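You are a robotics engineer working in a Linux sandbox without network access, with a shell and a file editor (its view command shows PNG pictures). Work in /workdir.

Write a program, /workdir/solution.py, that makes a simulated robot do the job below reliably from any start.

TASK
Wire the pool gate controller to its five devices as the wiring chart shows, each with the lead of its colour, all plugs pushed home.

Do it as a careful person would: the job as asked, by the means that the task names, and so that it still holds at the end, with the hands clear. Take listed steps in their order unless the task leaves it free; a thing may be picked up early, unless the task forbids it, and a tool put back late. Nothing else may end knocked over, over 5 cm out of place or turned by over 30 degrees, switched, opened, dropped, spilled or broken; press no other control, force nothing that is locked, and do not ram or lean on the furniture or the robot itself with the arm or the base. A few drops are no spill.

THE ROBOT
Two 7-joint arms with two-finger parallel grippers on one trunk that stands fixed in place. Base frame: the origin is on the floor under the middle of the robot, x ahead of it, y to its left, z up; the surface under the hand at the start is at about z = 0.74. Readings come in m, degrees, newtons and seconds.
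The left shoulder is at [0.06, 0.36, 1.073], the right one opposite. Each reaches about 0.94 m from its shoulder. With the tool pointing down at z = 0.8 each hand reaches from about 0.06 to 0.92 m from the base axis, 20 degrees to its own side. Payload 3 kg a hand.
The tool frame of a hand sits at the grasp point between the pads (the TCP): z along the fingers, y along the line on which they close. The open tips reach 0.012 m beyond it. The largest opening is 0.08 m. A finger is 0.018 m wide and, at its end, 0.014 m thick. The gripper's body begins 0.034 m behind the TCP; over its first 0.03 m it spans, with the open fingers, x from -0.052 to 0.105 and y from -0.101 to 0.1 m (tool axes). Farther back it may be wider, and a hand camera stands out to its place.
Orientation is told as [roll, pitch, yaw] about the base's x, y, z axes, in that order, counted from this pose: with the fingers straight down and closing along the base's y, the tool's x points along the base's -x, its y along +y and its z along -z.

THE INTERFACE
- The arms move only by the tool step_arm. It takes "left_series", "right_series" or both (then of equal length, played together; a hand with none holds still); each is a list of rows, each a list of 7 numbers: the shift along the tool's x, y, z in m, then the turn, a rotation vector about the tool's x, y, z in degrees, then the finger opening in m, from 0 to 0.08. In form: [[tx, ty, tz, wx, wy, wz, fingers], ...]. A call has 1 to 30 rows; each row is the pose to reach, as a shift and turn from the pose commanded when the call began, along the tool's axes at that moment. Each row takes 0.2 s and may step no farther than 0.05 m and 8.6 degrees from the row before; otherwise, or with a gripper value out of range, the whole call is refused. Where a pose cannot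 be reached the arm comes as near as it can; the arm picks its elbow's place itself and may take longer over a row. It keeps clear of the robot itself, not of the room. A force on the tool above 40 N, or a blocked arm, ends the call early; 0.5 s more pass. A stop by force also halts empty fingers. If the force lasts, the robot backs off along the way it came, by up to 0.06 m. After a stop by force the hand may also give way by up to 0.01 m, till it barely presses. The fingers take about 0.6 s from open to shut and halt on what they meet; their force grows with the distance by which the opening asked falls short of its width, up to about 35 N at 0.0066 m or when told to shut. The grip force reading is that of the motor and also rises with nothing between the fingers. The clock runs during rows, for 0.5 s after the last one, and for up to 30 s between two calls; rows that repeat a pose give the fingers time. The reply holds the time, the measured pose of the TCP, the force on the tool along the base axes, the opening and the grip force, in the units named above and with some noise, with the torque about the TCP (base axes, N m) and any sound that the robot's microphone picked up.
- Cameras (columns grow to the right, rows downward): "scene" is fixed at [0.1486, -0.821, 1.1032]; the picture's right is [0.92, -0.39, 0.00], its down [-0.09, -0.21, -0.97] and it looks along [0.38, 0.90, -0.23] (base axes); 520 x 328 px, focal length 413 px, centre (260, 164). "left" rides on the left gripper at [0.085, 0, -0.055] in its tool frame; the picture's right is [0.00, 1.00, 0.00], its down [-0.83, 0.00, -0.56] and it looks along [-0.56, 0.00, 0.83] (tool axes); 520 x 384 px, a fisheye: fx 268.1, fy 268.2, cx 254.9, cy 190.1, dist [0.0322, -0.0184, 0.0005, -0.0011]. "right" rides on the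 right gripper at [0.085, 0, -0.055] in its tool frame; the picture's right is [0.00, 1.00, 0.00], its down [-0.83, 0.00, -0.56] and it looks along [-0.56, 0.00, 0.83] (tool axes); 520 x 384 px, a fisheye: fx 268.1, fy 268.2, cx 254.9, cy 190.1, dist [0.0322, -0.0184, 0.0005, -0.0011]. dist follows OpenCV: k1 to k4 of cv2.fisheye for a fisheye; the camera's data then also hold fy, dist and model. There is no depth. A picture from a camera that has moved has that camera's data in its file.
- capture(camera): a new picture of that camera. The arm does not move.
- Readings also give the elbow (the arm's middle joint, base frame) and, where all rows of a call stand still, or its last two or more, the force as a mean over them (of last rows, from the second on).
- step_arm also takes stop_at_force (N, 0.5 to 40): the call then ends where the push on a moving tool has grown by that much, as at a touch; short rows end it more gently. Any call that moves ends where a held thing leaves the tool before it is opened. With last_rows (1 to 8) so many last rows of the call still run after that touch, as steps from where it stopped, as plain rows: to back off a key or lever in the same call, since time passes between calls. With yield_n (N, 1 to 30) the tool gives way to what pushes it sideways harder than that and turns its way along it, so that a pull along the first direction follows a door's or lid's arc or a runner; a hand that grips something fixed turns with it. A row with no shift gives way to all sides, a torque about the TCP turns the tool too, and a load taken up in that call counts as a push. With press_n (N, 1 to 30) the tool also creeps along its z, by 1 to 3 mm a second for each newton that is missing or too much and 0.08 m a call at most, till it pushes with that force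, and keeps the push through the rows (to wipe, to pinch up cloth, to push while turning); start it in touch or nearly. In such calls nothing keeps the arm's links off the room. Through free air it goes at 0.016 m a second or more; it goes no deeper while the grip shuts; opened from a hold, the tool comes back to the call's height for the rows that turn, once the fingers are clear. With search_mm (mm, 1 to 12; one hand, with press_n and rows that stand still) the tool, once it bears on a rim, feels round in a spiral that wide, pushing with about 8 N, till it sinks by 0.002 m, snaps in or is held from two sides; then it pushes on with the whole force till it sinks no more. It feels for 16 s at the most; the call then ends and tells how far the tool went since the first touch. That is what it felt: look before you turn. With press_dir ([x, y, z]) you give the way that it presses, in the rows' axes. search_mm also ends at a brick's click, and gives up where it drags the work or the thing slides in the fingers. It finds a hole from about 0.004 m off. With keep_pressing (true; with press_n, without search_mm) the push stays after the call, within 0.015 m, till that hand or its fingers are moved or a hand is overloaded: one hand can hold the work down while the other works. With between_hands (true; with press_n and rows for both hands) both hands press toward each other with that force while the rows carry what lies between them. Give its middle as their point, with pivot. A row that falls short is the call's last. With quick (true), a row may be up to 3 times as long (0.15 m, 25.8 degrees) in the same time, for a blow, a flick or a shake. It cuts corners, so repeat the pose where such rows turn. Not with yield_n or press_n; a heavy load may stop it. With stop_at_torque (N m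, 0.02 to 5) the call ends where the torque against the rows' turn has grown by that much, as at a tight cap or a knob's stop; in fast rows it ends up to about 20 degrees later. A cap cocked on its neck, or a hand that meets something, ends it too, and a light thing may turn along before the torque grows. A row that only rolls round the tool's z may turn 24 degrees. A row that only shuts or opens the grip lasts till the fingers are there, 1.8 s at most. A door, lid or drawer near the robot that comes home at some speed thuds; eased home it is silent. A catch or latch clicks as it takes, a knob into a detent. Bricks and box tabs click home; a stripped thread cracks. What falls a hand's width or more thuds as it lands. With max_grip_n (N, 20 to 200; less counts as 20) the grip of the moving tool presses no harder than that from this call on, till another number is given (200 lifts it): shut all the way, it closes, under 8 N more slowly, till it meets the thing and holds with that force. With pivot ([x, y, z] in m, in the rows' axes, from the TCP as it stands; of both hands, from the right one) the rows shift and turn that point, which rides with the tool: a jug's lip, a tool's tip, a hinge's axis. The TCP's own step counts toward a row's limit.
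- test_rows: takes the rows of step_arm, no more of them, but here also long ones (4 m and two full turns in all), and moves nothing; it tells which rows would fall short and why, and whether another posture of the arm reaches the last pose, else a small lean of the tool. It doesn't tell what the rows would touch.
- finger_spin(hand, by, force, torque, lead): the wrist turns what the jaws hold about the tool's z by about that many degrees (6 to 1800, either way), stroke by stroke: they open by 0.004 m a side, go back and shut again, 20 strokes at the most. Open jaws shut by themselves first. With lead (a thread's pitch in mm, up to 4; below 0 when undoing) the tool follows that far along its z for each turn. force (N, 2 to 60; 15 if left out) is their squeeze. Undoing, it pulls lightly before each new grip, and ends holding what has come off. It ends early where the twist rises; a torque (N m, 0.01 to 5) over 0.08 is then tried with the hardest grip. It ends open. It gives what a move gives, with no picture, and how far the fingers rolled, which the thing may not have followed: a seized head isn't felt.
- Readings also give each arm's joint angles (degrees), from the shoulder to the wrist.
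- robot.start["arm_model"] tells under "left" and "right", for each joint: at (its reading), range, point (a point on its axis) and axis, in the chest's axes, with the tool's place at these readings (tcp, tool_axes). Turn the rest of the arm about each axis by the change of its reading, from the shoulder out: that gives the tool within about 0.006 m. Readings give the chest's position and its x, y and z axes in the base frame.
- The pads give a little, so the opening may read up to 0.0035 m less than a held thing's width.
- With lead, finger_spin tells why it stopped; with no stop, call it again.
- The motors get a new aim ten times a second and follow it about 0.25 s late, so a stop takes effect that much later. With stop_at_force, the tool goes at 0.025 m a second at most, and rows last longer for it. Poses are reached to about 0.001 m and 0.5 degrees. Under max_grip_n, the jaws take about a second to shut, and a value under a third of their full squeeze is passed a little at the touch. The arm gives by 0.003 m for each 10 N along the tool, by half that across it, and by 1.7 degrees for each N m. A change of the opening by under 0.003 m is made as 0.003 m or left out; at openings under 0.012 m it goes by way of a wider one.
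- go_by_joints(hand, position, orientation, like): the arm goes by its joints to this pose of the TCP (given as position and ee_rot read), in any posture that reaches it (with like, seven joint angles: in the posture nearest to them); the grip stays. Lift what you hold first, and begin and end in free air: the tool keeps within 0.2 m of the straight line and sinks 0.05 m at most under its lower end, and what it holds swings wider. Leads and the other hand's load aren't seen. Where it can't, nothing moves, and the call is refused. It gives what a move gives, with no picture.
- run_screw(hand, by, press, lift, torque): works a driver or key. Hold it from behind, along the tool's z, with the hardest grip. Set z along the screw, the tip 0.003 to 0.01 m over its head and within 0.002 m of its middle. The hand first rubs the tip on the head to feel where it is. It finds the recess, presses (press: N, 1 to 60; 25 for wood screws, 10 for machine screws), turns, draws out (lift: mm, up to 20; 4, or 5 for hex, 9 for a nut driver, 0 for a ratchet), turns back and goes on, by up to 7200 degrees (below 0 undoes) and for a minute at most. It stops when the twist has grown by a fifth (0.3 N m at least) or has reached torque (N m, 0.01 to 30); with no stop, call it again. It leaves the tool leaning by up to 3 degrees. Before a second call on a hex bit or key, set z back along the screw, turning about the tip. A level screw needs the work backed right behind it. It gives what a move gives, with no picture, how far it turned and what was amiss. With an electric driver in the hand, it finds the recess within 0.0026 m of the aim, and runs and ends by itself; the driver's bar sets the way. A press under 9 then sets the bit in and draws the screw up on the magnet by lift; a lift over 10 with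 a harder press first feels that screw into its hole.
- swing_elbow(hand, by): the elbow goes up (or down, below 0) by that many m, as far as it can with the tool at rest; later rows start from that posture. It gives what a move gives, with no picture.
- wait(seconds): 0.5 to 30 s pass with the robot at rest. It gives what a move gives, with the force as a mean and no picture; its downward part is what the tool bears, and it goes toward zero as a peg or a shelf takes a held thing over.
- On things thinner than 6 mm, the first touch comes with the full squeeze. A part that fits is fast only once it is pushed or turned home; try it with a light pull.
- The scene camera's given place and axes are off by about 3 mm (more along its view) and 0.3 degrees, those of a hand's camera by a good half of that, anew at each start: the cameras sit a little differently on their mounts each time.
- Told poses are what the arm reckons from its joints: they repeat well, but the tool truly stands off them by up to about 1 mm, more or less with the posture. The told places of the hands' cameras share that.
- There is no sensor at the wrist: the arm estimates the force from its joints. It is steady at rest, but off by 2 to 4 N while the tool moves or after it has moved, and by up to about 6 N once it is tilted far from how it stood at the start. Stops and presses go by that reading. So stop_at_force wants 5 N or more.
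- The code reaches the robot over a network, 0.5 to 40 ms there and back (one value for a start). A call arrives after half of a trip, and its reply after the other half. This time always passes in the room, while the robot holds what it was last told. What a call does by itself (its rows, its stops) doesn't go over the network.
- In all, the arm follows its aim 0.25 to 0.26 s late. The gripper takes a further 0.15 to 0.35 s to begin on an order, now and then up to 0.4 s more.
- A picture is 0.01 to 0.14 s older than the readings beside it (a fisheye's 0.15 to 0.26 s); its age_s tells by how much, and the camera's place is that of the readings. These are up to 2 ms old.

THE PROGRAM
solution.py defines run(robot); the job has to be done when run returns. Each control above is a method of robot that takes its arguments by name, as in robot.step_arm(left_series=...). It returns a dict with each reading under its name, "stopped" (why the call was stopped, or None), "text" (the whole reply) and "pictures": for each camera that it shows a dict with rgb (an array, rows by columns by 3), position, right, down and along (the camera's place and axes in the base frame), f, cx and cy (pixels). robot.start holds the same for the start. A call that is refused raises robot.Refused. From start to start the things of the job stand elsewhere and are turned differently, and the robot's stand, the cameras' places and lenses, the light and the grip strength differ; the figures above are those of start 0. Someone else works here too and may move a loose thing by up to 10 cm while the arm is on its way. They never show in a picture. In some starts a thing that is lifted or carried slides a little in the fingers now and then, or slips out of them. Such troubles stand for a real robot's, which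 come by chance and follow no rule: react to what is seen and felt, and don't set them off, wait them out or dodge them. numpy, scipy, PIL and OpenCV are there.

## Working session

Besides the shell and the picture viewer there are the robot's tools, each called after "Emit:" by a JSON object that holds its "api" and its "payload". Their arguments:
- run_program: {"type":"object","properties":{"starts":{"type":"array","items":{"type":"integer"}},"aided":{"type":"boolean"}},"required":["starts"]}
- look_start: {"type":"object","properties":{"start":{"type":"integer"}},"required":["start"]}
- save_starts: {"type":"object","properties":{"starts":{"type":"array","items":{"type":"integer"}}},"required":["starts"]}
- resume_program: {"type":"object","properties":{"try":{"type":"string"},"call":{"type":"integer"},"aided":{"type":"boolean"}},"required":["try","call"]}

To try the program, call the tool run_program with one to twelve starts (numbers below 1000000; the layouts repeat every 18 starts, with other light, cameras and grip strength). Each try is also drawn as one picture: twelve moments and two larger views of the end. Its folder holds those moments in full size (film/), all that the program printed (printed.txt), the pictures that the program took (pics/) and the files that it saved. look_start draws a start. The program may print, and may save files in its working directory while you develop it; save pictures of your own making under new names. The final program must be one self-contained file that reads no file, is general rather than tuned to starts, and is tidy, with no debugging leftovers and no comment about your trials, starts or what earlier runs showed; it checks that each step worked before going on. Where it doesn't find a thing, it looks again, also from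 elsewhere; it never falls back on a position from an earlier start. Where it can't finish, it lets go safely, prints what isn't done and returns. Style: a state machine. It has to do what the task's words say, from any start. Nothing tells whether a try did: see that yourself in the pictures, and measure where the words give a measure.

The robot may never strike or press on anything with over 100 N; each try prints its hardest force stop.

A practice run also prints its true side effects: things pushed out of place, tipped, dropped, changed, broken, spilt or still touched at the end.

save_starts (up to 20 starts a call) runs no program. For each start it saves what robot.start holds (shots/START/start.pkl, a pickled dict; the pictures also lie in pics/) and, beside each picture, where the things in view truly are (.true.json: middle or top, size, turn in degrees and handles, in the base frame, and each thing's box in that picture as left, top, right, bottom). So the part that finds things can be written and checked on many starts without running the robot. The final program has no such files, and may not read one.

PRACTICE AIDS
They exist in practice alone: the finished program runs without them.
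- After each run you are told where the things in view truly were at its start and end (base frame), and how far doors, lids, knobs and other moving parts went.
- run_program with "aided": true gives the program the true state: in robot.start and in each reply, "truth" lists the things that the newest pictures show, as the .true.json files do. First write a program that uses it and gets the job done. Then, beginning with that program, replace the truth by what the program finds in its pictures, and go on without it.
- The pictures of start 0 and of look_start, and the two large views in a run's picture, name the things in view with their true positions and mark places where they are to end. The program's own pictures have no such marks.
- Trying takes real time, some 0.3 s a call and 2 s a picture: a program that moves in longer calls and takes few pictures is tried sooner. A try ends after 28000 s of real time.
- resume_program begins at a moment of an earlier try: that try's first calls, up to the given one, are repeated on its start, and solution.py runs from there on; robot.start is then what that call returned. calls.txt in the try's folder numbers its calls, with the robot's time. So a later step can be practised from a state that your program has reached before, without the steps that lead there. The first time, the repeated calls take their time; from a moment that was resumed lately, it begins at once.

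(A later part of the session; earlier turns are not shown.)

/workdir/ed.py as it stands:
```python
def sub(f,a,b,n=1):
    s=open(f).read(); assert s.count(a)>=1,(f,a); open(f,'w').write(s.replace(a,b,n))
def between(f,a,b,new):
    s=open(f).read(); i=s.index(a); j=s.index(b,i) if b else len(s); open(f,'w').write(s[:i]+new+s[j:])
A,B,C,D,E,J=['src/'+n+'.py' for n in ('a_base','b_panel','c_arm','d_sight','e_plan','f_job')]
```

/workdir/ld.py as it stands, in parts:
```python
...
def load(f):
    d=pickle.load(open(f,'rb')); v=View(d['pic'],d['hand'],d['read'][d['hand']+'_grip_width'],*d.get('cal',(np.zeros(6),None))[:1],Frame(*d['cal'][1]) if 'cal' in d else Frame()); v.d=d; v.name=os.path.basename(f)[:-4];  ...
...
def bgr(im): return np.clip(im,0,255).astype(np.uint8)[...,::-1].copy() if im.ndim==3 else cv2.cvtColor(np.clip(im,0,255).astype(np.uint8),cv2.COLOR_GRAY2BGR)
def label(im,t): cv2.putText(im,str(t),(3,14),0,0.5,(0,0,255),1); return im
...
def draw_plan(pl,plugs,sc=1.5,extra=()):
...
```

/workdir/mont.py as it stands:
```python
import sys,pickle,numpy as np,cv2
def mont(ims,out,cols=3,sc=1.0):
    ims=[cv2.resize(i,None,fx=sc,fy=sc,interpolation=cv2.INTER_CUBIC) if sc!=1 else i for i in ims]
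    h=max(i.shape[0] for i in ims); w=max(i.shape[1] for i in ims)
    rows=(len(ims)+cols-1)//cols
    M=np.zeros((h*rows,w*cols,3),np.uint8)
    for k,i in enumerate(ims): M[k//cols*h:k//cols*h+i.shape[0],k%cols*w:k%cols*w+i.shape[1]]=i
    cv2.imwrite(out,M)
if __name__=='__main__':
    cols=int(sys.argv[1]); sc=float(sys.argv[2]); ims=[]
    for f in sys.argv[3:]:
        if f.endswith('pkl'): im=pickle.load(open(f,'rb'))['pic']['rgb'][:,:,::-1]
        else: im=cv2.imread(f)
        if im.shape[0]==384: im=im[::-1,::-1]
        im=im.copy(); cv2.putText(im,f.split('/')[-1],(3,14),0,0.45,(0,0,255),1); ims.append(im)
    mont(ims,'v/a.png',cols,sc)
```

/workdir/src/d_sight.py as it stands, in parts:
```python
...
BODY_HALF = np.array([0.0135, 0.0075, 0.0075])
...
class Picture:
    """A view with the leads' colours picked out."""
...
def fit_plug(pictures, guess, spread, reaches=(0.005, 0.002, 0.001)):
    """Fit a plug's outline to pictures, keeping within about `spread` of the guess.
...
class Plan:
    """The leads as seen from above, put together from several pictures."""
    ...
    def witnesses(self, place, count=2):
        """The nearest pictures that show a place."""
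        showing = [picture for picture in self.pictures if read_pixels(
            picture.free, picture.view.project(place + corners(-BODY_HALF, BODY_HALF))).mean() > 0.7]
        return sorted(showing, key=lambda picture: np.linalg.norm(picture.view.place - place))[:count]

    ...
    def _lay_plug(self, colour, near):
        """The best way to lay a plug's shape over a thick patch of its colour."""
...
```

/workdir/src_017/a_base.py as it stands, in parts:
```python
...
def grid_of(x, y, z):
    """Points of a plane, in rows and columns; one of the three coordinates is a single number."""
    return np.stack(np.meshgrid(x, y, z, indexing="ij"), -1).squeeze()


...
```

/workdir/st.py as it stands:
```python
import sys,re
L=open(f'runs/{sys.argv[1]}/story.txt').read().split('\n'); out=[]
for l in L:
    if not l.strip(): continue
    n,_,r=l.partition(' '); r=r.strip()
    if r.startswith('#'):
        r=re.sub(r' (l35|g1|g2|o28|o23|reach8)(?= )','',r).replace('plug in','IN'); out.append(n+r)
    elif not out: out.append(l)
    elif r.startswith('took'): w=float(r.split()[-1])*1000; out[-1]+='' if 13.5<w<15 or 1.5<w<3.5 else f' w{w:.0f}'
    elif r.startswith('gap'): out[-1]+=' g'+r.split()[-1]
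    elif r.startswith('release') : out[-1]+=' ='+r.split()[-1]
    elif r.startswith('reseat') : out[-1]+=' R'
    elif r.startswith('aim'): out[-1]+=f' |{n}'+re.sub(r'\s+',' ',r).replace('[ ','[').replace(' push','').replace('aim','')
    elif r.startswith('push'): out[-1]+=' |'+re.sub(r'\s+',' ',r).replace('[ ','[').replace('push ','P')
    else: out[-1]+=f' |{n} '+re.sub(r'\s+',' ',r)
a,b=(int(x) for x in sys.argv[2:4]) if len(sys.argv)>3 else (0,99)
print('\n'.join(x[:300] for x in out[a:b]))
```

Emit:
{"api": "run_program", "payload": {"starts": [18,19,21,22,23,29]}}

```text
start 18: the program ran to its end; ended at 1398 s after 1007 calls; force stops 3, the hardest at 40 N; side effects: none; picture: runs/020_start18/film.png
truly, at the start (base frame, m): blue gate lead middle [0.571, 0.082, 0.743]; blue plug middle [0.593, 0.368, 0.747], turned -5.0 degrees; blue plug middle [0.548, -0.203, 0.748], turned 178.0 degrees; red gate lead middle [0.504, 0.004, 0.744]; red plug middle [0.542, 0.286, 0.747], turned -7.0 degrees; red plug middle [0.487, -0.28, 0.747], turned 170.0 degrees; green gate lead middle [0.377, 0.017, 0.743]; green plug middle [0.356, 0.304, 0.747], turned 4.0 degrees; green plug middle [0.399, -0.271, 0.747], turned -176.0 degrees; orange gate lead middle [0.53, 0.013, 0.743]; orange plug middle [0.455, 0.285, 0.747], turned 24.0 degrees; orange plug middle [0.567, -0.268, 0.747], turned -174.0 degrees; yellow gate lead middle [0.529, 0.202, 0.744]; yellow plug middle [0.464, 0.479, 0.747], turned 16.0 degrees; yellow plug middle [0.587, -0.074, 0.747], turned 178.0 degrees
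truly, at the end (base frame, m): blue gate lead middle [0.466, 0.122, 0.758]; blue plug middle [0.592, 0.265, 0.79], turned -89.0 degrees; blue plug middle [0.592, -0.04, 0.79], turned -89.0 degrees; red gate lead middle [0.486, 0.19, 0.769]; red plug middle [0.59, 0.385, 0.791], turned 6.0 degrees; red plug middle [0.591, 0.095, 0.79], turned -89.0 degrees; green gate lead middle [0.484, 0.01, 0.759]; green plug middle [0.593, 0.14, 0.79], turned -90.0 degrees; green plug middle [0.593, -0.16, 0.79], turned -90.0 degrees; orange gate lead middle [0.49, -0.059, 0.765]; orange plug middle [0.591, 0.006, 0.79], turned -92.0 degrees; orange plug middle [0.591, -0.244, 0.79], turned -91.0 degrees; yellow gate lead middle [0.493, -0.114, 0.768]; yellow plug middle [0.592, 0.05, 0.79], turned 90.0 degrees; yellow plug middle [0.593, -0.325, 0.79], turned 90.0 degrees
take: the jaws closed on nothing
carry: the plug did not come along
carry: the plug did not come along
take: a finger came down on something
take: a finger came down on something
take: a finger came down on something
take: a finger came down on something
take: a finger came down on something
All ten plugs are home.
actions 43 calls 1007 clock 1398.3

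start 19: the program ran to its end; ended at 806 s after 609 calls; force stops 0; side effects: none; picture: runs/020_start19/film.png
truly, at the start (base frame, m): blue gate lead middle [0.607, 0.048, 0.743]; blue plug middle [0.602, 0.333, 0.747], turned 0.0 degrees; blue plug middle [0.608, -0.237, 0.747], turned -176.0 degrees; red gate lead middle [0.73, -0.016, 0.743]; red plug middle [0.726, 0.27, 0.747], turned 1.0 degrees; red plug middle [0.735, -0.301, 0.747], turned -179.0 degrees; green gate lead middle [0.616, -0.082, 0.744]; green plug middle [0.547, 0.189, 0.747], turned 6.0 degrees; green plug middle [0.649, -0.362, 0.747], turned -177.0 degrees; orange gate lead middle [0.659, 0.04, 0.743]; orange plug middle [0.67, 0.325, 0.747], turned -3.0 degrees; orange plug middle [0.649, -0.246, 0.747], turned 178.0 degrees; yellow gate lead middle [0.639, 0.129, 0.744]; yellow plug middle [0.671, 0.415, 0.747], turned -13.0 degrees; yellow plug middle [0.573, -0.148, 0.747], turned 157.0 degrees
truly, at the end (base frame, m): blue gate lead middle [0.615, 0.042, 0.753]; blue plug middle [0.742, 0.215, 0.79], turned -90.0 degrees; blue plug middle [0.61, -0.233, 0.747], turned -177.0 degrees; red gate lead middle [0.61, 0.189, 0.76]; red plug middle [0.741, 0.335, 0.79], turned -90.0 degrees; red plug middle [0.74, 0.045, 0.791], turned -90.0 degrees; green gate lead middle [0.626, -0.075, 0.762]; green plug middle [0.743, 0.09, 0.79], turned -90.0 degrees; green plug middle [0.743, -0.21, 0.79], turned -90.0 degrees; orange gate lead middle [0.606, -0.09, 0.754]; orange plug middle [0.607, 0.175, 0.748], turned -31.0 degrees; orange plug middle [0.74, -0.295, 0.79], turned -90.0 degrees; yellow gate lead middle [0.631, -0.169, 0.764]; yellow plug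 middle [0.742, 0.0, 0.79], turned -90.0 degrees; yellow plug middle [0.742, -0.374, 0.79], turned -91.0 degrees
carry: the plug did not come along
Not plugged in: orange lead at STRIKE, blue lead at READER
actions 19 calls 609 clock 806.1

start 21: the program ran to its end; ended at 1291 s after 951 calls; force stops 1, the hardest at 40 N; side effects: none; picture: runs/020_start21/film.png
truly, at the start (base frame, m): blue gate lead middle [0.725, 0.032, 0.744]; blue plug middle [0.716, 0.318, 0.747], turned 3.0 degrees; blue plug middle [0.717, -0.252, 0.747], turned -173.0 degrees; red gate lead middle [0.665, -0.056, 0.744]; red plug middle [0.695, 0.228, 0.748], turned -5.0 degrees; red plug middle [0.636, -0.34, 0.747], turned 174.0 degrees; green gate lead middle [0.546, -0.088, 0.743]; green plug middle [0.518, 0.199, 0.747], turned 6.0 degrees; green plug middle [0.577, -0.374, 0.747], turned -174.0 degrees; orange gate lead middle [0.719, 0.104, 0.745]; orange plug middle [0.696, 0.387, 0.747], turned 3.0 degrees; orange plug middle [0.734, -0.18, 0.747], turned -179.0 degrees; yellow gate lead middle [0.679, 0.217, 0.743]; yellow plug middle [0.629, 0.5, 0.747], turned 10.0 degrees; yellow plug middle [0.743, -0.061, 0.75], turned -166.0 degrees
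truly, at the end (base frame, m): blue gate lead middle [0.625, 0.103, 0.77]; blue plug middle [0.742, 0.264, 0.79], turned 93.0 degrees; blue plug middle [0.742, -0.04, 0.79], turned 91.0 degrees; red gate lead middle [0.61, 0.247, 0.759]; red plug middle [0.74, 0.386, 0.79], turned -91.0 degrees; red plug middle [0.741, 0.095, 0.79], turned -125.0 degrees; green gate lead middle [0.633, -0.022, 0.759]; green plug middle [0.743, 0.14, 0.79], turned -90.0 degrees; green plug middle [0.743, -0.16, 0.79], turned -90.0 degrees; orange gate lead middle [0.618, -0.139, 0.759]; orange plug middle [0.741, 0.005, 0.79], turned 27.0 degrees; orange plug middle [0.741, -0.245, 0.79], turned -89.0 degrees; yellow gate lead middle [0.635, -0.134, 0.759]; yellow plug middle [0.742, 0.05, 0.79], turned -90.0 degrees; yellow plug middle [0.743, -0.325, 0.79], turned -90.0 degrees
take: a finger came down on something
All ten plugs are home.
actions 33 calls 951 clock 1290.9

start 22: the program ran to its end; ended at 939 s after 666 calls; force stops 0; side effects: none; picture: runs/020_start22/film.png
truly, at the start (base frame, m): blue gate lead middle [0.631, 0.15, 0.743]; blue plug middle [0.602, 0.436, 0.747], turned 6.0 degrees; blue plug middle [0.661, -0.136, 0.747], turned -174.0 degrees; red gate lead middle [0.607, -0.069, 0.744]; red plug middle [0.657, 0.21, 0.747], turned -3.0 degrees; red plug middle [0.538, -0.343, 0.747], turned 174.0 degrees; green gate lead middle [0.592, -0.11, 0.744]; green plug middle [0.571, 0.176, 0.747], turned 1.0 degrees; green plug middle [0.628, -0.396, 0.747], turned -174.0 degrees; orange gate lead middle [0.591, 0.021, 0.744]; orange plug middle [0.633, 0.302, 0.748], turned -8.0 degrees; orange plug middle [0.561, -0.26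, 0.747], turned -175.0 degrees; yellow gate lead middle [0.509, 0.094, 0.743]; yellow plug middle [0.496, 0.381, 0.747], turned 3.0 degrees; yellow plug middle [0.521, -0.193, 0.747], turned -177.0 degrees
truly, at the end (base frame, m): blue gate lead middle [0.527, 0.054, 0.749]; blue plug middle [0.692, 0.215, 0.79], turned -91.0 degrees; blue plug middle [0.42, -0.081, 0.661], turned -154.0 degrees; red gate lead middle [0.559, 0.185, 0.76]; red plug middle [0.691, 0.335, 0.79], turned -90.0 degrees; red plug middle [0.69, 0.045, 0.791], turned -90.0 degrees; green gate lead middle [0.566, -0.075, 0.762]; green plug middle [0.693, 0.09, 0.79], turned -105.0 degrees; green plug middle [0.693, -0.21, 0.79], turned -91.0 degrees; orange gate lead middle [0.566, -0.129, 0.761]; orange plug middle [0.69, -0.045, 0.79], turned -91.0 degrees; orange plug middle [0.69, -0.294, 0.79], turned -94.0 degrees; yellow gate lead middle [0.645, -0.196, 0.776]; yellow plug middle [0.692, 0.0, 0.79], turned -89.0 degrees; yellow plug middle [0.69, -0.374, 0.79], turned -95.0 degrees
aim: the plug has slipped out
Not plugged in: blue lead at READER
actions 22 calls 666 clock 938.6

start 23: the program ran to its end; ended at 1879 s after 1376 calls; force stops 1, the hardest at 40 N; side effects: none; picture: runs/020_start23/film.png
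truly, at the start (base frame, m): blue gate lead middle [0.458, 0.105, 0.743]; blue plug middle [0.456, 0.393, 0.747], turned 0.0 degrees; blue plug middle [0.46, -0.182, 0.747], turned -180.0 degrees; red gate lead middle [0.547, -0.028, 0.743]; red plug middle [0.572, 0.256, 0.747], turned -6.0 degrees; red plug middle [0.511, -0.31, 0.747], turned 174.0 degrees; green gate lead middle [0.397, -0.022, 0.744]; green plug middle [0.411, 0.264, 0.749], turned -8.0 degrees; green plug middle [0.397, -0.31, 0.747], turned 179.0 degrees; orange gate lead middle [0.534, 0.12, 0.743]; orange plug middle [0.516, 0.405, 0.747], turned 3.0 degrees; orange plug middle [0.559, -0.165, 0.748], turned -177.0 degrees; yellow gate lead middle [0.401, 0.115, 0.743]; yellow plug middle [0.38, 0.401, 0.747], turned 5.0 degrees; yellow plug middle [0.422, -0.17, 0.747], turned -174.0 degrees
truly, at the end (base frame, m): blue gate lead middle [0.442, 0.126, 0.751]; blue plug middle [0.519, 0.293, 0.747], turned -109.0 degrees; blue plug middle [0.592, -0.04, 0.79], turned -89.0 degrees; red gate lead middle [0.461, 0.237, 0.759]; red plug middle [0.59, 0.385, 0.79], turned -90.0 degrees; red plug middle [0.59, 0.095, 0.791], turned -90.0 degrees; green gate lead middle [0.474, -0.042, 0.761]; green plug middle [0.593, 0.14, 0.79], turned -90.0 degrees; green plug middle [0.593, -0.16, 0.79], turned -90.0 degrees; orange gate lead middle [0.485, -0.056, 0.767]; orange plug middle [0.59, 0.006, 0.79], turned -93.0 degrees; orange plug middle [0.591, -0.245, 0.79], turned -90.0 degrees; yellow gate lead middle [0.476, -0.129, 0.763]; yellow plug middle [0.592, 0.05, 0.79], turned -90.0 degrees; yellow plug middle [0.592, -0.324, 0.79], turned -91.0 degrees
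take: the plug is not where it was
Not plugged in: blue lead at card reader
actions 46 calls 1376 clock 1878.9

start 29: the program ran to its end; ended at 1425 s after 1060 calls; force stops 0; side effects: none; picture: runs/020_start29/film.png
truly, at the start (base frame, m): blue gate lead middle [0.755, 0.175, 0.743]; blue plug middle [0.751, 0.463, 0.747], turned 1.0 degrees; blue plug middle [0.758, -0.112, 0.747], turned -179.0 degrees; red gate lead middle [0.725, 0.0, 0.743]; red plug middle [0.723, 0.286, 0.747], turned 1.0 degrees; red plug middle [0.728, -0.285, 0.747], turned -179.0 degrees; green gate lead middle [0.662, -0.013, 0.743]; green plug middle [0.676, 0.274, 0.747], turned -2.0 degrees; green plug middle [0.649, -0.301, 0.747], turned 177.0 degrees; orange gate lead middle [0.687, 0.224, 0.743]; orange plug middle [0.662, 0.508, 0.747], turned 5.0 degrees; orange plug middle [0.71, -0.061, 0.747], turned -175.0 degrees; yellow gate lead middle [0.621, 0.114, 0.743]; yellow plug middle [0.633, 0.401, 0.747], turned -3.0 degrees; yellow plug middle [0.607, -0.173, 0.747], turned 177.0 degrees
truly, at the end (base frame, m): blue gate lead middle [0.668, 0.178, 0.759]; blue plug middle [0.792, 0.316, 0.79], turned -90.0 degrees; blue plug middle [0.792, 0.011, 0.79], turned -92.0 degrees; red gate lead middle [0.659, 0.283, 0.762]; red plug middle [0.79, 0.435, 0.79], turned -90.0 degrees; red plug middle [0.79, 0.145, 0.791], turned -90.0 degrees; green gate lead middle [0.672, 0.011, 0.759]; green plug middle [0.793, 0.19, 0.79], turned -103.0 degrees; green plug middle [0.793, -0.11, 0.79], turned -90.0 degrees; orange gate lead middle [0.674, -0.029, 0.759]; orange plug middle [0.79, 0.056, 0.789], turned -91.0 degrees; orange plug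 middle [0.79, -0.194, 0.79], turned -91.0 degrees; yellow gate lead middle [0.679, -0.081, 0.76]; yellow plug middle [0.792, 0.1, 0.79], turned -90.0 degrees; yellow plug middle [0.792, -0.274, 0.79], turned -90.0 degrees
take: the plug is not where it was
All ten plugs are home.
actions 36 calls 1060 clock 1424.6
```

```bash
cd /workdir; python st.py 020_start19; echo; python st.py 020_start22
```

```text
43#0 move l yellow->NETWORK at[-84, 413] y78 reach-4 hy-102 c0.7 |52 laid [-109. 464.] -100
67#1 move l orange->STRIKE at[-85, 325] y87 reach71 hy57 o18 c1.3 |76 drew [-195. 211.]
111#2 move r green->exit button at[-105, -362] y-88 reach59 hy-60 o18 c0.6 missing green |120 laid [-192. -294.] -100
154#3 move r orange->gate strike at[-104, -236] y-93 reach47 hy-73 o18 c0.5 missing green |163 laid [-207. -194.] -100
177#4 rake left
196#5 move l red->power supply at[-38, 257] y59 reach59 hy36 o18 c0.6 |205 laid [-177. 234.] 100
219#6 move r red->POWER at[-22, -265] y-76 reach95 hy-21 l42 o29 c1.7 |228 drew [-215. -176.]
243#7 IN r orange->gate strike at[-220, -252] y-106 hy-106 g6 o22 c0.3 |256 [-0.5 -0. -1. ] |P[-2.7 -0.9 3.5] |260 ease 2 S release g0.0 =1
277#8 IN l blue->card reader at[-153, 331] y88 hy88 c0.0 |290 [1. 0.7 -1.7] |P[0.7 -0.2 0.6] S g-0.2 =2
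309#9 IN r green->exit button at[-209, -370] y-108 hy-108 c0.0 |322 [0.9 0.1 0.7] |P[1. 0.2 0.7] S g0.1 =3
341#10 IN l green->EXIT at[-206, 179] y106 hy106 g6 c0.4 |354 [0.5 0.8 0.8] |P[2. -0.2 0.5] S g-0.3 =4
372#11 IN r yellow->network box at[-185, -107] y-100 hy-100 g6 c0.4 |381 ! carry the plug did not come along
393#12 move r yellow->network box at[-189, -122] y-103 hy-103 g6 c0.4 |402 laid [-171. -112.] -80
416#13 IN r yellow->network box at[-171, -124] y-91 hy-91 g6 c0.4 |429 [0.9 -0. 0.8] |P[1.3 -0.1 1. ] S g-0.1 =5
449#14 IN l yellow->NETWORK at[-117, 125] y74 hy58 o35 c0.4 |462 [0.3 0.6 -1.8] |P[1.7 -0.3 0.8] S g-0.8 =6
500#15 IN l red->power supply at[-187, 291] y91 hy91 c0.0 missing orange blue |511 stretched |514 [-0.2 0.4 -2.2] |P[0.7 -0.3 1.6] S g0.1 =7
553#16 IN l red->POWER at[-115, 23] y-54 hy-38 g6 o35 c0.8 missing orange blue |567 [0.8 0.5 -2.3] |P[-2. 1.4 2. ] |571 ease 2 S release g-0.6 =8
607#17 finish missing orange blue

43#0 move r green->exit button at[-77, -394] y-84 reach71 hy-54 o18 c0.6 |52 laid [-188. -330.] -100
66#1 move l red->power supply at[-47, 210] y90 reach71 hy23 l42 o29 c0.9 w1 |75 laid [-158. 150.] 100
89#2 move r blue->READER at[-44, -135] y-83 reach83 hy-28 l42 o29 c0.9 w1 |99 laid [-188. -50.] -100
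113#3 move l blue->card reader at[-103, 426] y97 reach-4 hy97 l15 c0.4 |122 laid [-141. 424.] 100
137#4 rake left
156#5 move l orange->STRIKE at[-74, 303] y74 reach59 hy49 o18 c2.6 |165 laid [-177. 234.] 100
179#6 IN r yellow->network box at[-183, -191] y-85 hy-85 c0.0 |192 [-0.3 -1.3 -2. ] |P[-0.1 -0.4 0.4] S g1.0 =1
212#7 IN l yellow->NETWORK at[-216, 103] y91 hy91 c0.0 |225 [1.3 -1. -2.3] |P[0.3 -0.7 0.2] S g0.3 =2
243#8 IN l blue->card reader at[-138, 417] y113 hy113 c0.0 |256 [2.1 -0.8 -2.6] |P[0.3 -0.7 0.6] S g0.2 =3
275#9 move r orange->gate strike at[-144, -260] y-89 hy-89 g6 c0.4 |284 laid [-129. -233.] -60
298#10 IN r green->exit button at[-207, -401] y-112 hy-112 c0.0 |311 [0.8 -1.1 -0.5] |P[1. -0.2 0.5] S g0.9 =4
330#11 IN l green->EXIT at[-139, 146] y93 hy93 g6 c0.4 |343 [1.5 -0.7 -1.2] |P[0.2 -0.6 0.9] S g0.1 =5
361#12 IN r blue->READER at[-166, -122] y-97 hy-97 g6 c0.4 |374 [8.6 -1.2 0.1] |P[-13.2 -0.3 5.7] |382 ease 6 aim |385 [-3.8 0.1 4.6] |P[-13.9 5.9 2.1] |393 ease 6 withdraw |395 laid [-184. -72.] -100
409#13 IN r orange->gate strike at[-135, -236] y-71 hy-71 g6 c0.4 |422 ! aim the plug has slipped out
439#14 IN r orange->gate strike at[-112, -270] y-55 hy-47 g6 o32 c0.6 |452 [-0.2 -1.1 -2.6] |P[0.2 -0.6 1.3] S g1.1 =6
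471#15 move l orange->STRIKE at[-161, 195] y84 reach59 hy76 o14 c0.4 |480 laid [-175. 62.] 100
494#16 IN l orange->STRIKE at[-191, 119] y109 hy109 g6 c0.4 |507 [1.4 -1.1 -1.9] |P[0.3 -0.6 0.5] S g0.1 =7
530#17 IN l red->power supply at[-183, 199] y73 hy73 c0.0 |541 stretched |544 [1.1 -0.8 -1.1] |P[0.4 -0.3 0. ] S g0.2 =8
563#18 move r red->POWER at[-174, -63] y-64 hy-64 g6 c0.4 |573 laid [-214. -12.] -100
607#19 IN r red->POWER at[-229, -21] y-66 hy-66 c0.0 missing blue |621 [0.1 -1.3 -1.2] |P[0.8 -0. 1.5] S g0.4 =9
664#20 finish missing blue
```

```bash
cd /workdir; cat > sv.py <<'EOF'
from ld import *
# sv.py RUN CALL [n]: the last n pictures before a call
r='runs/'+sys.argv[1]; n=int(sys.argv[3]) if len(sys.argv)>3 else 3
fs=[f for f in sorted(glob.glob(r+'/[0-9]*.pkl'),key=lambda f:int(os.path.basename(f)[:-4])) if int(os.path.basename(f)[:-4])<=int(sys.argv[2])][-n:]
V=[load(f) for f in fs]
mont([label(bgr(v.rgb),v.name) for v in V],'v/a.png',min(n,3),float(sys.argv[4]) if len(sys.argv)>4 else 1)
EOF
python - <<'EOF'
from ld import *
r='runs/020_start19'
fs=[f for f in sorted(glob.glob(r+'/[0-9]*.pkl')) if int(os.path.basename(f)[:-4])<=500][-9:]
V=[load(f) for f in fs]; P=[Picture(v) for v in V]
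seated=['gate strike','card reader','exit button','EXIT','network box','NETWORK']
pl=Plan(P,seated)
for c in ('orange','blue'):
    left, grid = pl.bodies[c].copy(), grid_of(pl.X, pl.Y, BODY_HALF[2])
    thick = cv2.GaussianBlur(left, (0, 0), 0.005 / pl.PITCH)
    plug = pl._lay_plug(c, grid[np.unravel_index(np.argmax(thick), thick.shape)])
    w=pl.witnesses(plug.place); p2,sup=fit_plug(w, plug, np.array([4, 4, 0.3, 0.5, 0.5, 8]))
    print(c,thick.max(),plug.place,plug.yaw,[x.view.name for x in w],p2.place,p2.yaw,sup)
a=np.vstack([cv2.resize(draw_plan(pl,[],1.5),(1040,260)),np.hstack([label(bgr(V[k].rgb),V[k].name) for k in (3,7)])]); cv2.imwrite('v/a.png',a)
EOF
```

```text
orange 0.45308745 [-0.148   0.174   0.0075] 59.99999999999999 ['483', '486'] [-0.1480054   0.17401461  0.00742921] 58.847016083996756 0.59375
blue 0.48609403 [-0.142  -0.232   0.0075] -89.99999999999999 ['496', '493'] [-0.14307541 -0.23172707  0.0074761 ] -85.06247284600306 0.717948717948718
```

View /workdir/v/a.png

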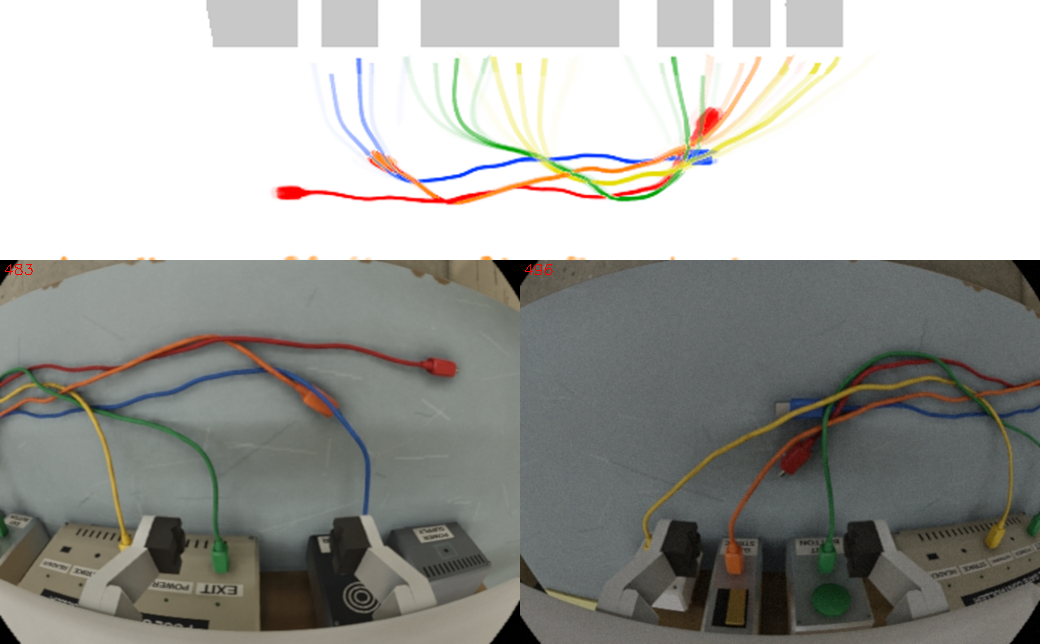

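```bash
cd /workdir; awk '$1>=368 && $1<=393' runs/020_start22/log.txt | cut -c1-100,135-260 | grep -v "^38[6-9]\|^39[01]\|^37[89]"; python - <<'EOF'
from ld import *
r='runs/020_start22/'
T=[label(cv2.resize(bgr(load(r+f'{n:03d}.pkl').rgb[130:330,165:345]),None,fx=1.5,fy=1.5,interpolation=cv2.INTER_CUBIC),n) for n in (343,374,385,422)]
P=[label(cv2.imread(r+f'plan{n:02d}.png')[:,150:510],n) for n in (13,16,17,18,19,20)]
mont(P,'v/b.png',3); b=cv2.imread('v/b.png'); cv2.imwrite('v/a.png',np.vstack([np.hstack(T),b]))
EOF
```

```text
368 t=506 step right [0.5378, -0.1128, 0.7612] [0.0, 35.0, 90.0] F [0.6, 0.2, 2.2] w 0.014 [-11, 59,
369 t=507 step right [0.5378, -0.1145, 0.8349] [0.1, 35.0, 90.0] F [0.3, 1.0, 1.9] w 0.014 [-16, 51,
370 t=510 step right [0.5886, -0.0901, 0.8348] [0.0, 34.8, 180.0] F [0.9, 0.0, 1.5] w 0.0139 [-32, 4
371 t=511 step right [0.5887, -0.0902, 0.8346] [0.1, 34.9, 180.0] F [0.3, -0.7, 1.3] w 0.0139 [-31, 
372 t=512 step right [0.6492, -0.0899, 0.803] [0.1, 34.9, -180.0] F [0.6, -0.4, 2.6] w 0.0139 [-26, 
374 capture right 0.9s
375 t=515 step right [0.6582, -0.0887, 0.803] [0.0, 34.9, 179.0] F [0.5, -1.1, 2.1] w 0.0139 [-26, 5
376 t=532 step right [0.6608, -0.0889, 0.8089] [-0.1, 34.7, 179.3] F [-6.1, 2.0, 1.9] w 0.0138 [-25,e right tool went since the first touch: [0.0008, -0.0006, 0.0062]'] 33.1s
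377 t=534 step right [0.6625, -0.0883, 0.8051] [-0.1, 34.8, 178.5] F [-25.4, -2.5, -1.7] w 0.0138 [-2.9s
380 t=539 step right [0.6625, -0.0885, 0.8075] [0.2, 35.2, 179.2] F [-25.5, -0.8, -2.4] w 0.0138 [-2.7s
381 t=540 step right [0.6624, -0.0884, 0.8089] [0.0, 35.0, 178.7] F [-25.6, -0.8, -3.2] w 0.0138 [-2.1s
382 t=542 step right [0.6493, -0.0922, 0.8115] [0.3, 35.9, 178.2] F [0.9, -0.8, 1.4] w 0.0138 [-25, 
383 t=543 step right [0.6405, -0.0891, 0.8035] [-0.2, 34.9, 178.5] F [1.3, -0.9, 1.6] w 0.0138 [-24,s
385 capture right 0.9s
392 t=572 step right [0.6662, -0.0825, 0.8006] [0.2, 35.0, -180.0] F [-25.5, 0.3, -4.5] w 0.0137 [-2.1s
393 t=573 step right [0.6529, -0.087, 0.8046] [0.4, 35.6, 179.4] F [1.3, -1.3, 1.6] w 0.0137 [-22, 5
```

View /workdir/v/a.png

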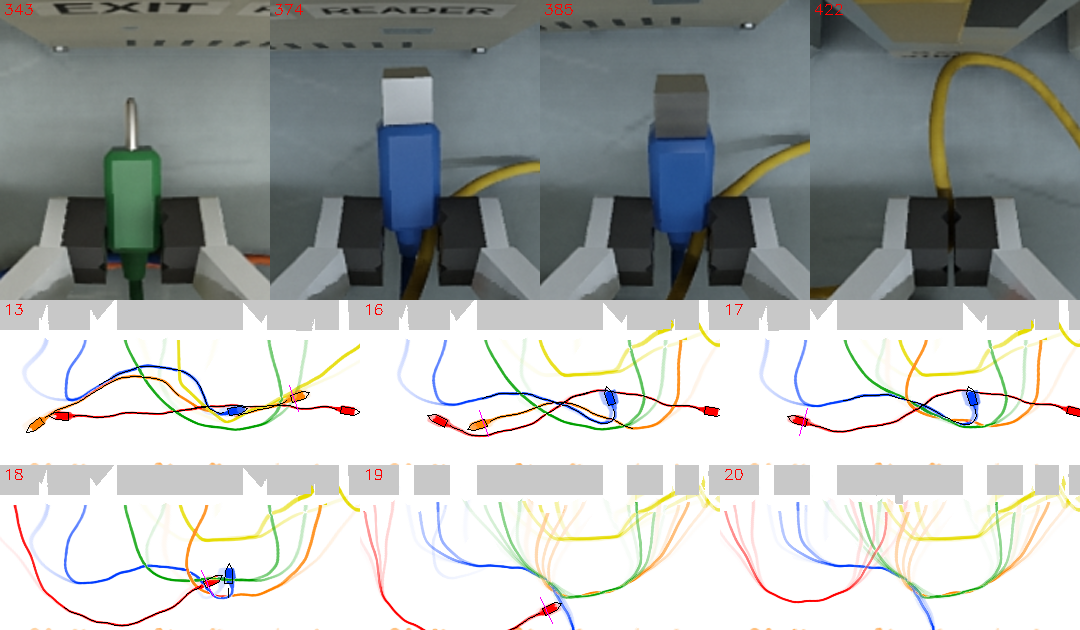

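```bash
cd /workdir; sed -i 's/out\[-1\]+=f. |{n}.+re.sub(r.\\s+.,. .,r).replace(.\[ .,.\[.).replace(. push.,..).replace(.aim.,..)/out[-1]+=f" |{n}"+(re.sub(r"\\s+"," ",r).replace("[ ","[").replace(" push","").replace("aim","") if ("None" in r or "push" not in r or max(abs(float(x)) for x in re.findall(r"-?[\\d.]+",r))>3.5) else "")/' st.py; python - <<'EOF'
from ed import *
sub('st.py',"print('\\n'.join(","out=[re.sub(r' \\|P\\[[^]]*\\] S',' S',x) for x in out]; out=[re.sub(r' y(-?\\d+) hy\\1 ',r' y\\1 ',x).replace(' release','').replace('power supply','psu').replace('card reader','card').replace('network box','net').replace('gate strike','gate').replace('exit button','exit').replace('take a finger came down on something','finger').replace('the plug ','') for x in out]; out=[re.sub(r' (red|blue|green|orange|yellow)->',r' \\1>',x) for x in out]\nprint('\\n'.join(")
EOF
python st.py 020_start18; echo; python st.py 020_start23
```

```text
42#0 move l red>psu at[-63, 236] y82 reach71 hy27 c0.8 |51 laid [-130. 242.] 100
64#1 rake left
83#2 move l blue>card at[-23, 303] y54 reach59 hy37 l42 o18 c0.6 |92 laid [-188. 270.] 100
106#3 move r blue>READER at[-67, -202] y-96 reach71 hy-31 o29 c2.9 |115 laid [-160. -142.] -100
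129#4 move r orange>gate at[-50, -262] y-29 reach47 hy-39 o14 c0.4 |138 laid [-177. -214.] -100
152#5 move r yellow>net at[-25, -125] y-54 reach59 hy-24 l42 c0.7 |162 laid [-175. -42.] -100
176#6 IN r orange>gate at[-182, -266] y-90 g6 c0.4 |189 S g-0.3 =1
209#7 IN l blue>card at[-193, 345] y98 c0.0 |222 S g1.0 =2
242#8 IN r blue>READER at[-207, -190] y-116 g6 c0.4 |255 S g-0.4 =3
273#9 IN r yellow>net at[-122, -131] y-70 hy-54 g6 o35 c0.8 |280 ! take the jaws closed on nothing
293#10 move r red>POWER at[-119, -274] y-110 reach-4 hy62 o32 c0.9 |302 laid [-186. -244.] 80
317#11 IN r green>exit at[-207, -319] y-85 c0.0 |330 S g0.0 =4
349#12 IN l green>EXIT at[-248, 239] y95 c0.0 |362 S g0.6 =5
380#13 IN r yellow>net at[-138, -143] y-105 g6 c0.4 |393 [-1.4 -0.6 0.6] roll
408#14 move l yellow>NETWORK at[-107, 135] y81 reach83 hy81 o14 c0.5 |418 laid [-201. 118.] 100 |418 POP in lay g0.8 gNone g-0.3 g0.1 g-0.3 |450 inspect survey 4
463#15 IN l green>EXIT at[-82, 124] y-19 c0.0 |477 |P[-5.9 -1.8 2.2] |481 ease 2 S g0.9 =5
496#16 IN r yellow>net at[-207, -353] y-72 c0.0 |509 [1.5 -0.7 -2.3] roll
524#17 IN r yellow>net at[-122, -394] y-32 c0.0 |533 ! carry did not come along
550#18 move r red>POWER at[-178, -275] y-157 l15 c0.2 |559 laid [-156. -272.] -80
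573#19 move r red>POWER at[-161, -296] y-121 l15 c0.2 |582 laid [-169. -292.] -100
596#20 IN r yellow>net at[-123, -397] y-26 c0.0 |610 [0.9 -0.6 -0.6] roll
625#21 IN r yellow>net at[-224, -421] y-76 c0.0 |634 ! carry did not come along
651#22 IN l yellow>NETWORK at[-137, 129] y70 hy62 g6 o32 c0.6 |664 [1. -1.7 -1.9] roll
679#23 IN l yellow>NETWORK at[-91, 85] y19 o22 c0.1 |692 S g0.9 =6
709#24 IN r yellow>net at[-133, -406] y-60 c0.0 |722 S g-0.1 =7
742#25 move l orange>STRIKE at[-168, 197] y87 reach59 hy84 o14 c2.4 |748 ! finger
760#26 IN l orange>STRIKE at[-169, 196] y87 g6 c4.4 |766 ! finger
778#27 move l orange>STRIKE at[-169, 196] y88 reach59 hy100 o18 c2.6 |784 ! finger
797#28 move l orange>STRIKE at[-169, 196] y86 reach59 hy78 o14 c2.4 |803 ! finger
816#29 IN r red>POWER at[-164, -305] y-120 hy-128 o32 c0.2 |829 S g0.8 =8
852#30 move l orange>STRIKE at[-171, 198] y89 reach59 hy84 o14 c2.4 |858 ! finger
871#31 move l orange>STRIKE at[-170, 199] y90 reach59 hy85 o14 c2.4 |880 laid [-175. 82.] 100
894#32 IN l orange>STRIKE at[-216, 170] y114 g6 o22 c0.4 |907 [0.1 -2.1 -4.1] |P[-4.1 -1.7 -0.3] |910 ease 1 S g-0.8 =9
931#33 IN l red>psu at[-182, 135] y124 g6 c0.4 |944 |P[-3.8 -0.8 2.6] |951 ease 5 g6.5 =9 g6.4 R |963 ease 1 S g0.8 =10 g0.6 g1.1 g1.0 g1.0 g1.0 g-0.5 g-0.5 g-0.0 g-0.1 g-0.1 |1003 inspect finish 10

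42#0 move l orange>STRIKE at[-89, 355] y93 reach59 hy43 c0.7 |51 laid [-130. 362.] 100
65#1 move r red>POWER at[-93, -360] y-95 reach71 hy-40 c0.8 |74 laid [-160. -242.] -100
88#2 move r orange>gate at[-44, -139] y-85 reach95 hy-30 l42 c1.6 |98 drew [-195. 15.]
112#3 rake left
131#4 move l red>psu at[-82, 218] y90 reach59 hy40 c0.7 |140 laid [-175. 222.] 100
153#5 IN r green>exit at[-207, -362] y-90 c0.0 |166 S g0.4 =1
185#6 IN l blue>card at[-156, 342] y81 c0.0 |198 S g-0.2 =2
218#7 IN r yellow>net at[-182, -221] y-86 g6 c0.4 |231 [-0.6 -0.8 -3.6] |P[-4.1 -1. 1.4] |234 ease 1 S g0.2 =3
252#8 IN r orange>gate at[-124, -57] y-18 o22 c0.1 |265 S g0.2 =4
285#9 IN l yellow>NETWORK at[-225, 120] y97 g6 c0.4 |298 S g-0.6 =5
315#10 IN l green>EXIT at[-203, 148] y98 g6 c0.4 |328 S g-0.3 =6
346#11 move r blue>READER at[-142, -213] y-90 hy-82 g6 o32 c0.6 |355 laid [-141. -192.] -80
369#12 IN r blue>READER at[-139, -199] y-84 g6 c0.4 |382 S g0.4 =7
400#13 IN l orange>STRIKE at[-143, 185] y93 g6 c0.4 |410 POP in stretch |413 [9.4 -0.2 -0.5] |P[0.4 4.1 1.9] |417 ease 2 S g1.0 =8 gNone g-0.3 g-0.2 g0.8 g0.7 g0.8 g2.8 |464 inspect reseat 6 g2.8 R |475 ease 5 g0.2 =7 g-0.4 g-0.2 g0.5 g0.8 g0.9 g0.2 g0.4 |511 inspect survey 7
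524#14 IN l red>psu at[-155, 291] y94 c0.0 |535 stretched |538 S g0.2 =8
557#15 IN l red>POWER at[-154, -3] y-87 g6 c0.4 |562 ! take is not where it was
575#16 move l blue>card at[-78, 86] y-63 o22 c0.1 |585 laid [-131. 95.] 40
599#17 IN l blue>card at[-99, 102] y-36 c0.0 |613 [-2.6 0.7 2.6] roll
627#18 IN l blue>card at[-93, 252] y24 c0.0 |641 [-2.2 0.5 6.5] roll
656#19 IN l blue>card at[-100, 236] y18 c0.0 |670 [10.1 0.3 4.8] |P[0.4 -2. -7.3] |677 ease 5 gNone =8
700#20 move l blue>card at[-29, 208] y5 reach47 hy-5 o14 c0.4 |710 laid [-163. 234.] 80
724#21 IN r red>POWER at[-155, -14] y-76 hy-68 g6 o32 c0.6 |739 |P[-2.9 -0.4 0.9] |742 ease 1 S g-0.4 =9
762#22 IN l blue>card at[-145, 281] y36 g6 c0.4 |775 [1.4 0.6 -1.5] roll
791#23 IN l blue>card at[-92, 247] y24 c0.0 |805 [-0. 0.1 -0.1] roll
819#24 IN l blue>card at[-93, 237] y23 c0.0 |833 [1.7 0.5 -1.3] roll
848#25 IN l blue>card at[-91, 238] y24 c0.0 |862 [2.3 0.1 0.3] roll
876#26 IN l blue>card at[-98, 235] y22 c0.0 |890 [2. 0.8 -0.9] roll
905#27 IN l blue>card at[-90, 234] y18 c0.0 |919 [2.7 0.2 -0.7] roll
933#28 IN l blue>card at[-86, 242] y23 c0.0 |947 [3.1 0.5 -1. ] roll
962#29 IN l blue>card at[-93, 237] y22 c0.0 |976 [3.1 0.6 -0.6] roll
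991#30 IN l blue>card at[-105, 234] y25 c0.0 |1004 [1.9 0.4 -1.4] roll
1020#31 IN l blue>card at[-89, 244] y23 c0.0 |1034 [3.1 0.7 -1.3] roll
1049#32 IN l blue>card at[-91, 247] y28 c0.0 |1062 [1.4 0.2 -0.1] roll
1076#33 IN l blue>card at[-96, 244] y25 c0.0 |1090 [2. 0.1 -0.7] roll
1105#34 IN l blue>card at[-108, 237] y24 c0.0 |1118 [0.1 0.3 -2.1] roll
1134#35 IN l blue>card at[-87, 249] y30 c0.0 |1147 [0. 0.8 -0.3] roll
1161#36 IN l blue>card at[-93, 244] y28 c0.0 |1174 [0.4 0.6 -1.4] roll
1188#37 IN l blue>card at[-94, 242] y26 c0.0 |1201 [2.2 0.5 -0.8] roll
1216#38 IN l blue>card at[-89, 242] y27 c0.0 |1229 [1.4 0.3 -2.5] roll
1244#39 IN l blue>card at[-86, 245] y23 c0.0 |1258 [2. 0.6 -0.2] roll
1273#40 IN l blue>card at[-111, 234] y24 c0.0 |1286 [2.2 0.7 -0.4] roll
1300#41 IN l blue>card at[-111, 227] y18 c0.0 |1314 [2.1 0.7 -0.7] roll
1328#42 IN l blue>card at[-87, 248] y28 c0.0 |1341 [-0.4 0.4 0.4] roll
1355#43 IN l blue>card at[-105, 233] y22 c0.0 |1369 [2.3 0.6 -0.6] roll
```

```bash
cd /workdir; python - <<'EOF'
from ld import *
def T(r,ns): return [label(cv2.resize(bgr(load(f'runs/{r}/{n:03d}.pkl').rgb[150:310,200:310]),None,fx=1.6,fy=1.6,interpolation=cv2.INTER_CUBIC),n) for n in ns]
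mont(T('020_start23',(198,613,641,670,775,833))+T('020_start18',(393,509,610,664,692,722)),'v/a.png',6)
EOF
awk '$1>=833 && $1<=839' runs/020_start23/log.txt | cut -c1-150; awk '$1>=531 && $1<=534' runs/020_start18/log.txt | cut -c1-250;  awk '$1>=380 && $1<=381' runs/020_start19/log.txt | cut -c1-250; awk '$1>=747 && $1<=748' runs/020_start18/log.txt | cut -c1-250
```

```text
833 capture left 0.7s
834 t=1170 step left [0.4885, 0.2671, 0.7995] [0.3, 35.2, 179.9] F [1.4, -1.0, -0.6] w 0.0143 [-60, 37, 60, 148, -138, 34, -60]  ['stops so far: 1, th
835 t=1174 step left [0.4748, 0.284, 0.817] [60.2, 18.9, -90.7] F [-1.5, -1.5, -0.2] w 0.0143 [-61, 39, 64, 162, -158, 72, 33]  ['stops so far: 1, the
836 t=1176 step left [0.4748, 0.2841, 0.8169] [60.1, 18.9, -90.7] F [-1.3, -1.2, -0.3] w 0.0403 [-61, 39, 64, 162, -158, 72, 33]  ['stops so far: 1, t
837 t=1176 step left [0.4743, 0.2849, 0.8763] [59.9, 19.0, -90.7] F [0.5, -2.5, -1.5] w 0.0403 [-80, 31, 86, 165, -150, 62, 30]  ['stops so far: 1, th
838 t=1177 go_b right [0.4765, -0.2993, 0.9412] [0.2, 10.0, -0.1] F [0.2, 0.8, -0.4] w 0.0602 [-88, 40, 97, 141, -42, 64, 40]  ['stops so far: 1, the 
531 t=736 step right [0.4754, -0.3397, 0.7552] [0.0, 34.9, 148.0] F [-0.8, 2.0, 1.9] w 0.0143 [-136, -30, 145, 140, -140, 13, 7]  ['stops so far: 1, the hardest at 40 N'] 1.2s
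532 t=737 step right [0.4758, -0.3396, 0.8342] [0.0, 34.8, 148.0] F [0.8, 1.8, 0.9] w 0.0143 [-117, -18, 120, 147, -123, 8, -18]  ['stops so far: 1, the hardest at 40 N'] 2.9s
533 t=739 step right [0.4869, -0.3269, 0.8346] [0.6, 34.9, 176.0] F [-0.1, -0.1, 0.9] w 0.0143 [-160, -12, 164, 144, -164, 10, -7]  ['stops so far: 1, the hardest at 40 N'] 3.3s
534 t=740 step right [0.4794, -0.327, 0.8345] [0.6, 34.9, 176.0] F [0.2, -0.3, 1.2] w 0.0143 [-159, -11, 163, 145, -164, 10, -7]  ['stops so far: 1, the hardest at 40 N'] 1.1s
380 t=505 step right [0.57, -0.0959, 0.8348] [0.1, 35.0, 80.2] F [0.9, 1.1, -0.2] w 0.007 [-10, 57, 57, 96, -63, 93, -12]   3.0s
381 t=505 step right [0.5702, -0.0956, 0.8353] [0.0, 35.0, 80.2] F [1.3, 1.0, -0.1] w 0.0 [-10, 57, 57, 96, -63, 94, -12] stopped in row 1 (right hand): the held thing left the tool; the commanded pose is now the measured one ['stopped in row 1 (righ
747 t=1029 step left [0.4315, 0.1744, 0.7744] [0.0, 35.3, -99.0] F [0.4, -0.5, 1.3] w 0.0141 [-24, 46, 59, 134, -76, 76, -8]  ['stops so far: 3, the hardest at 40 N'] 0.9s
748 t=1031 step left [0.4318, 0.1736, 0.7592] [0.0, 35.3, -99.0] F [1.5, 0.6, 4.0] w 0.0141 [-22, 48, 57, 133, -77, 76, -7] stopped in row 4 (left hand): the force on the tool changed by as much as was asked; the commanded pose now lies on the row's 
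```

View /workdir/v/a.png

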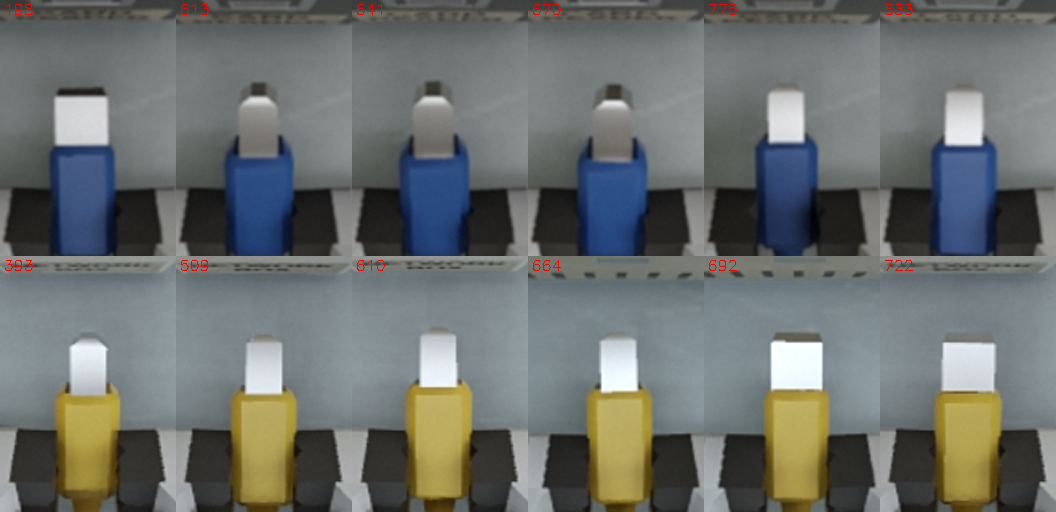

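```bash
cd /workdir; python - <<'EOF'
from ld import *
r='runs/020_start23/'
P=[label(cv2.imread(r+f'plan{n:02d}.png')[:,130:490],n) for n in (7,12,13,14,15,16,17,18,24)]
mont(P,'v/b.png',3); b=cv2.imread('v/b.png')
T=[label(bgr(load(r+f'{n:03d}.pkl').rgb)[::-1,::-1].copy(),n) for n in (819,823)]
cv2.imwrite('v/a.png',np.vstack([b[:,:1040],np.hstack(T)]))
EOF
```

```text
Traceback (most recent call last):
  File "<stdin>", line 5, in <module>
  File "/workdir/ld.py", line 5, in load
    d=pickle.load(open(f,'rb')); v=View(d['pic'],d['hand'],d['read'][d['hand']+'_grip_width'],*d.get('cal',(np.zeros(6),None))[:1],Frame(*d['cal'][1]) if 'cal' in d else Frame()); v.d=d; v.name=os.path.basename(f)[:-4]; return v
                  ~~~~^^^^^^^^
FileNotFoundError: [Errno 2] No such file or directory: 'runs/020_start23/823.pkl'
```

View /workdir/v/a.png

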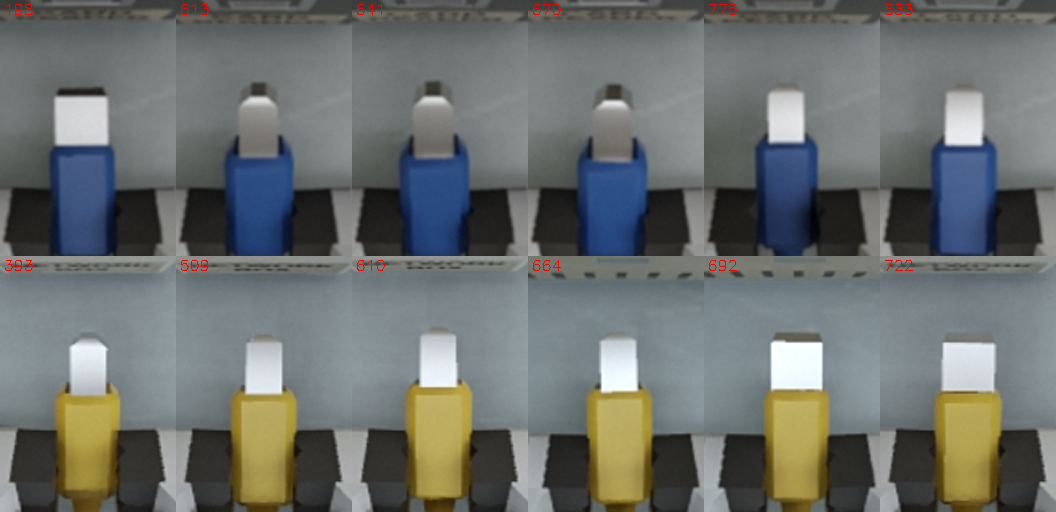

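```bash
cd /workdir; python - <<'EOF'
from ld import *
r='runs/020_start23/'
P=[label(cv2.imread(r+f'plan{n:02d}.png')[:,130:490],n) for n in (7,12,13,14,15,16,17,18,24)]
mont(P,'v/b.png',3); b=cv2.imread('v/b.png')
T=[label(bgr(load(r+f'{n:03d}.pkl').rgb)[::-1,::-1][60:330].copy(),n) for n in (819,)]+[label(bgr(load(sorted(glob.glob(r+'82[0-9].pkl'))[0]).rgb)[60:330].copy(),'82x')]
cv2.imwrite('v/a.png',np.vstack([b[:,:1040],np.hstack(T)]))
EOF
```

```text
(no output)
```

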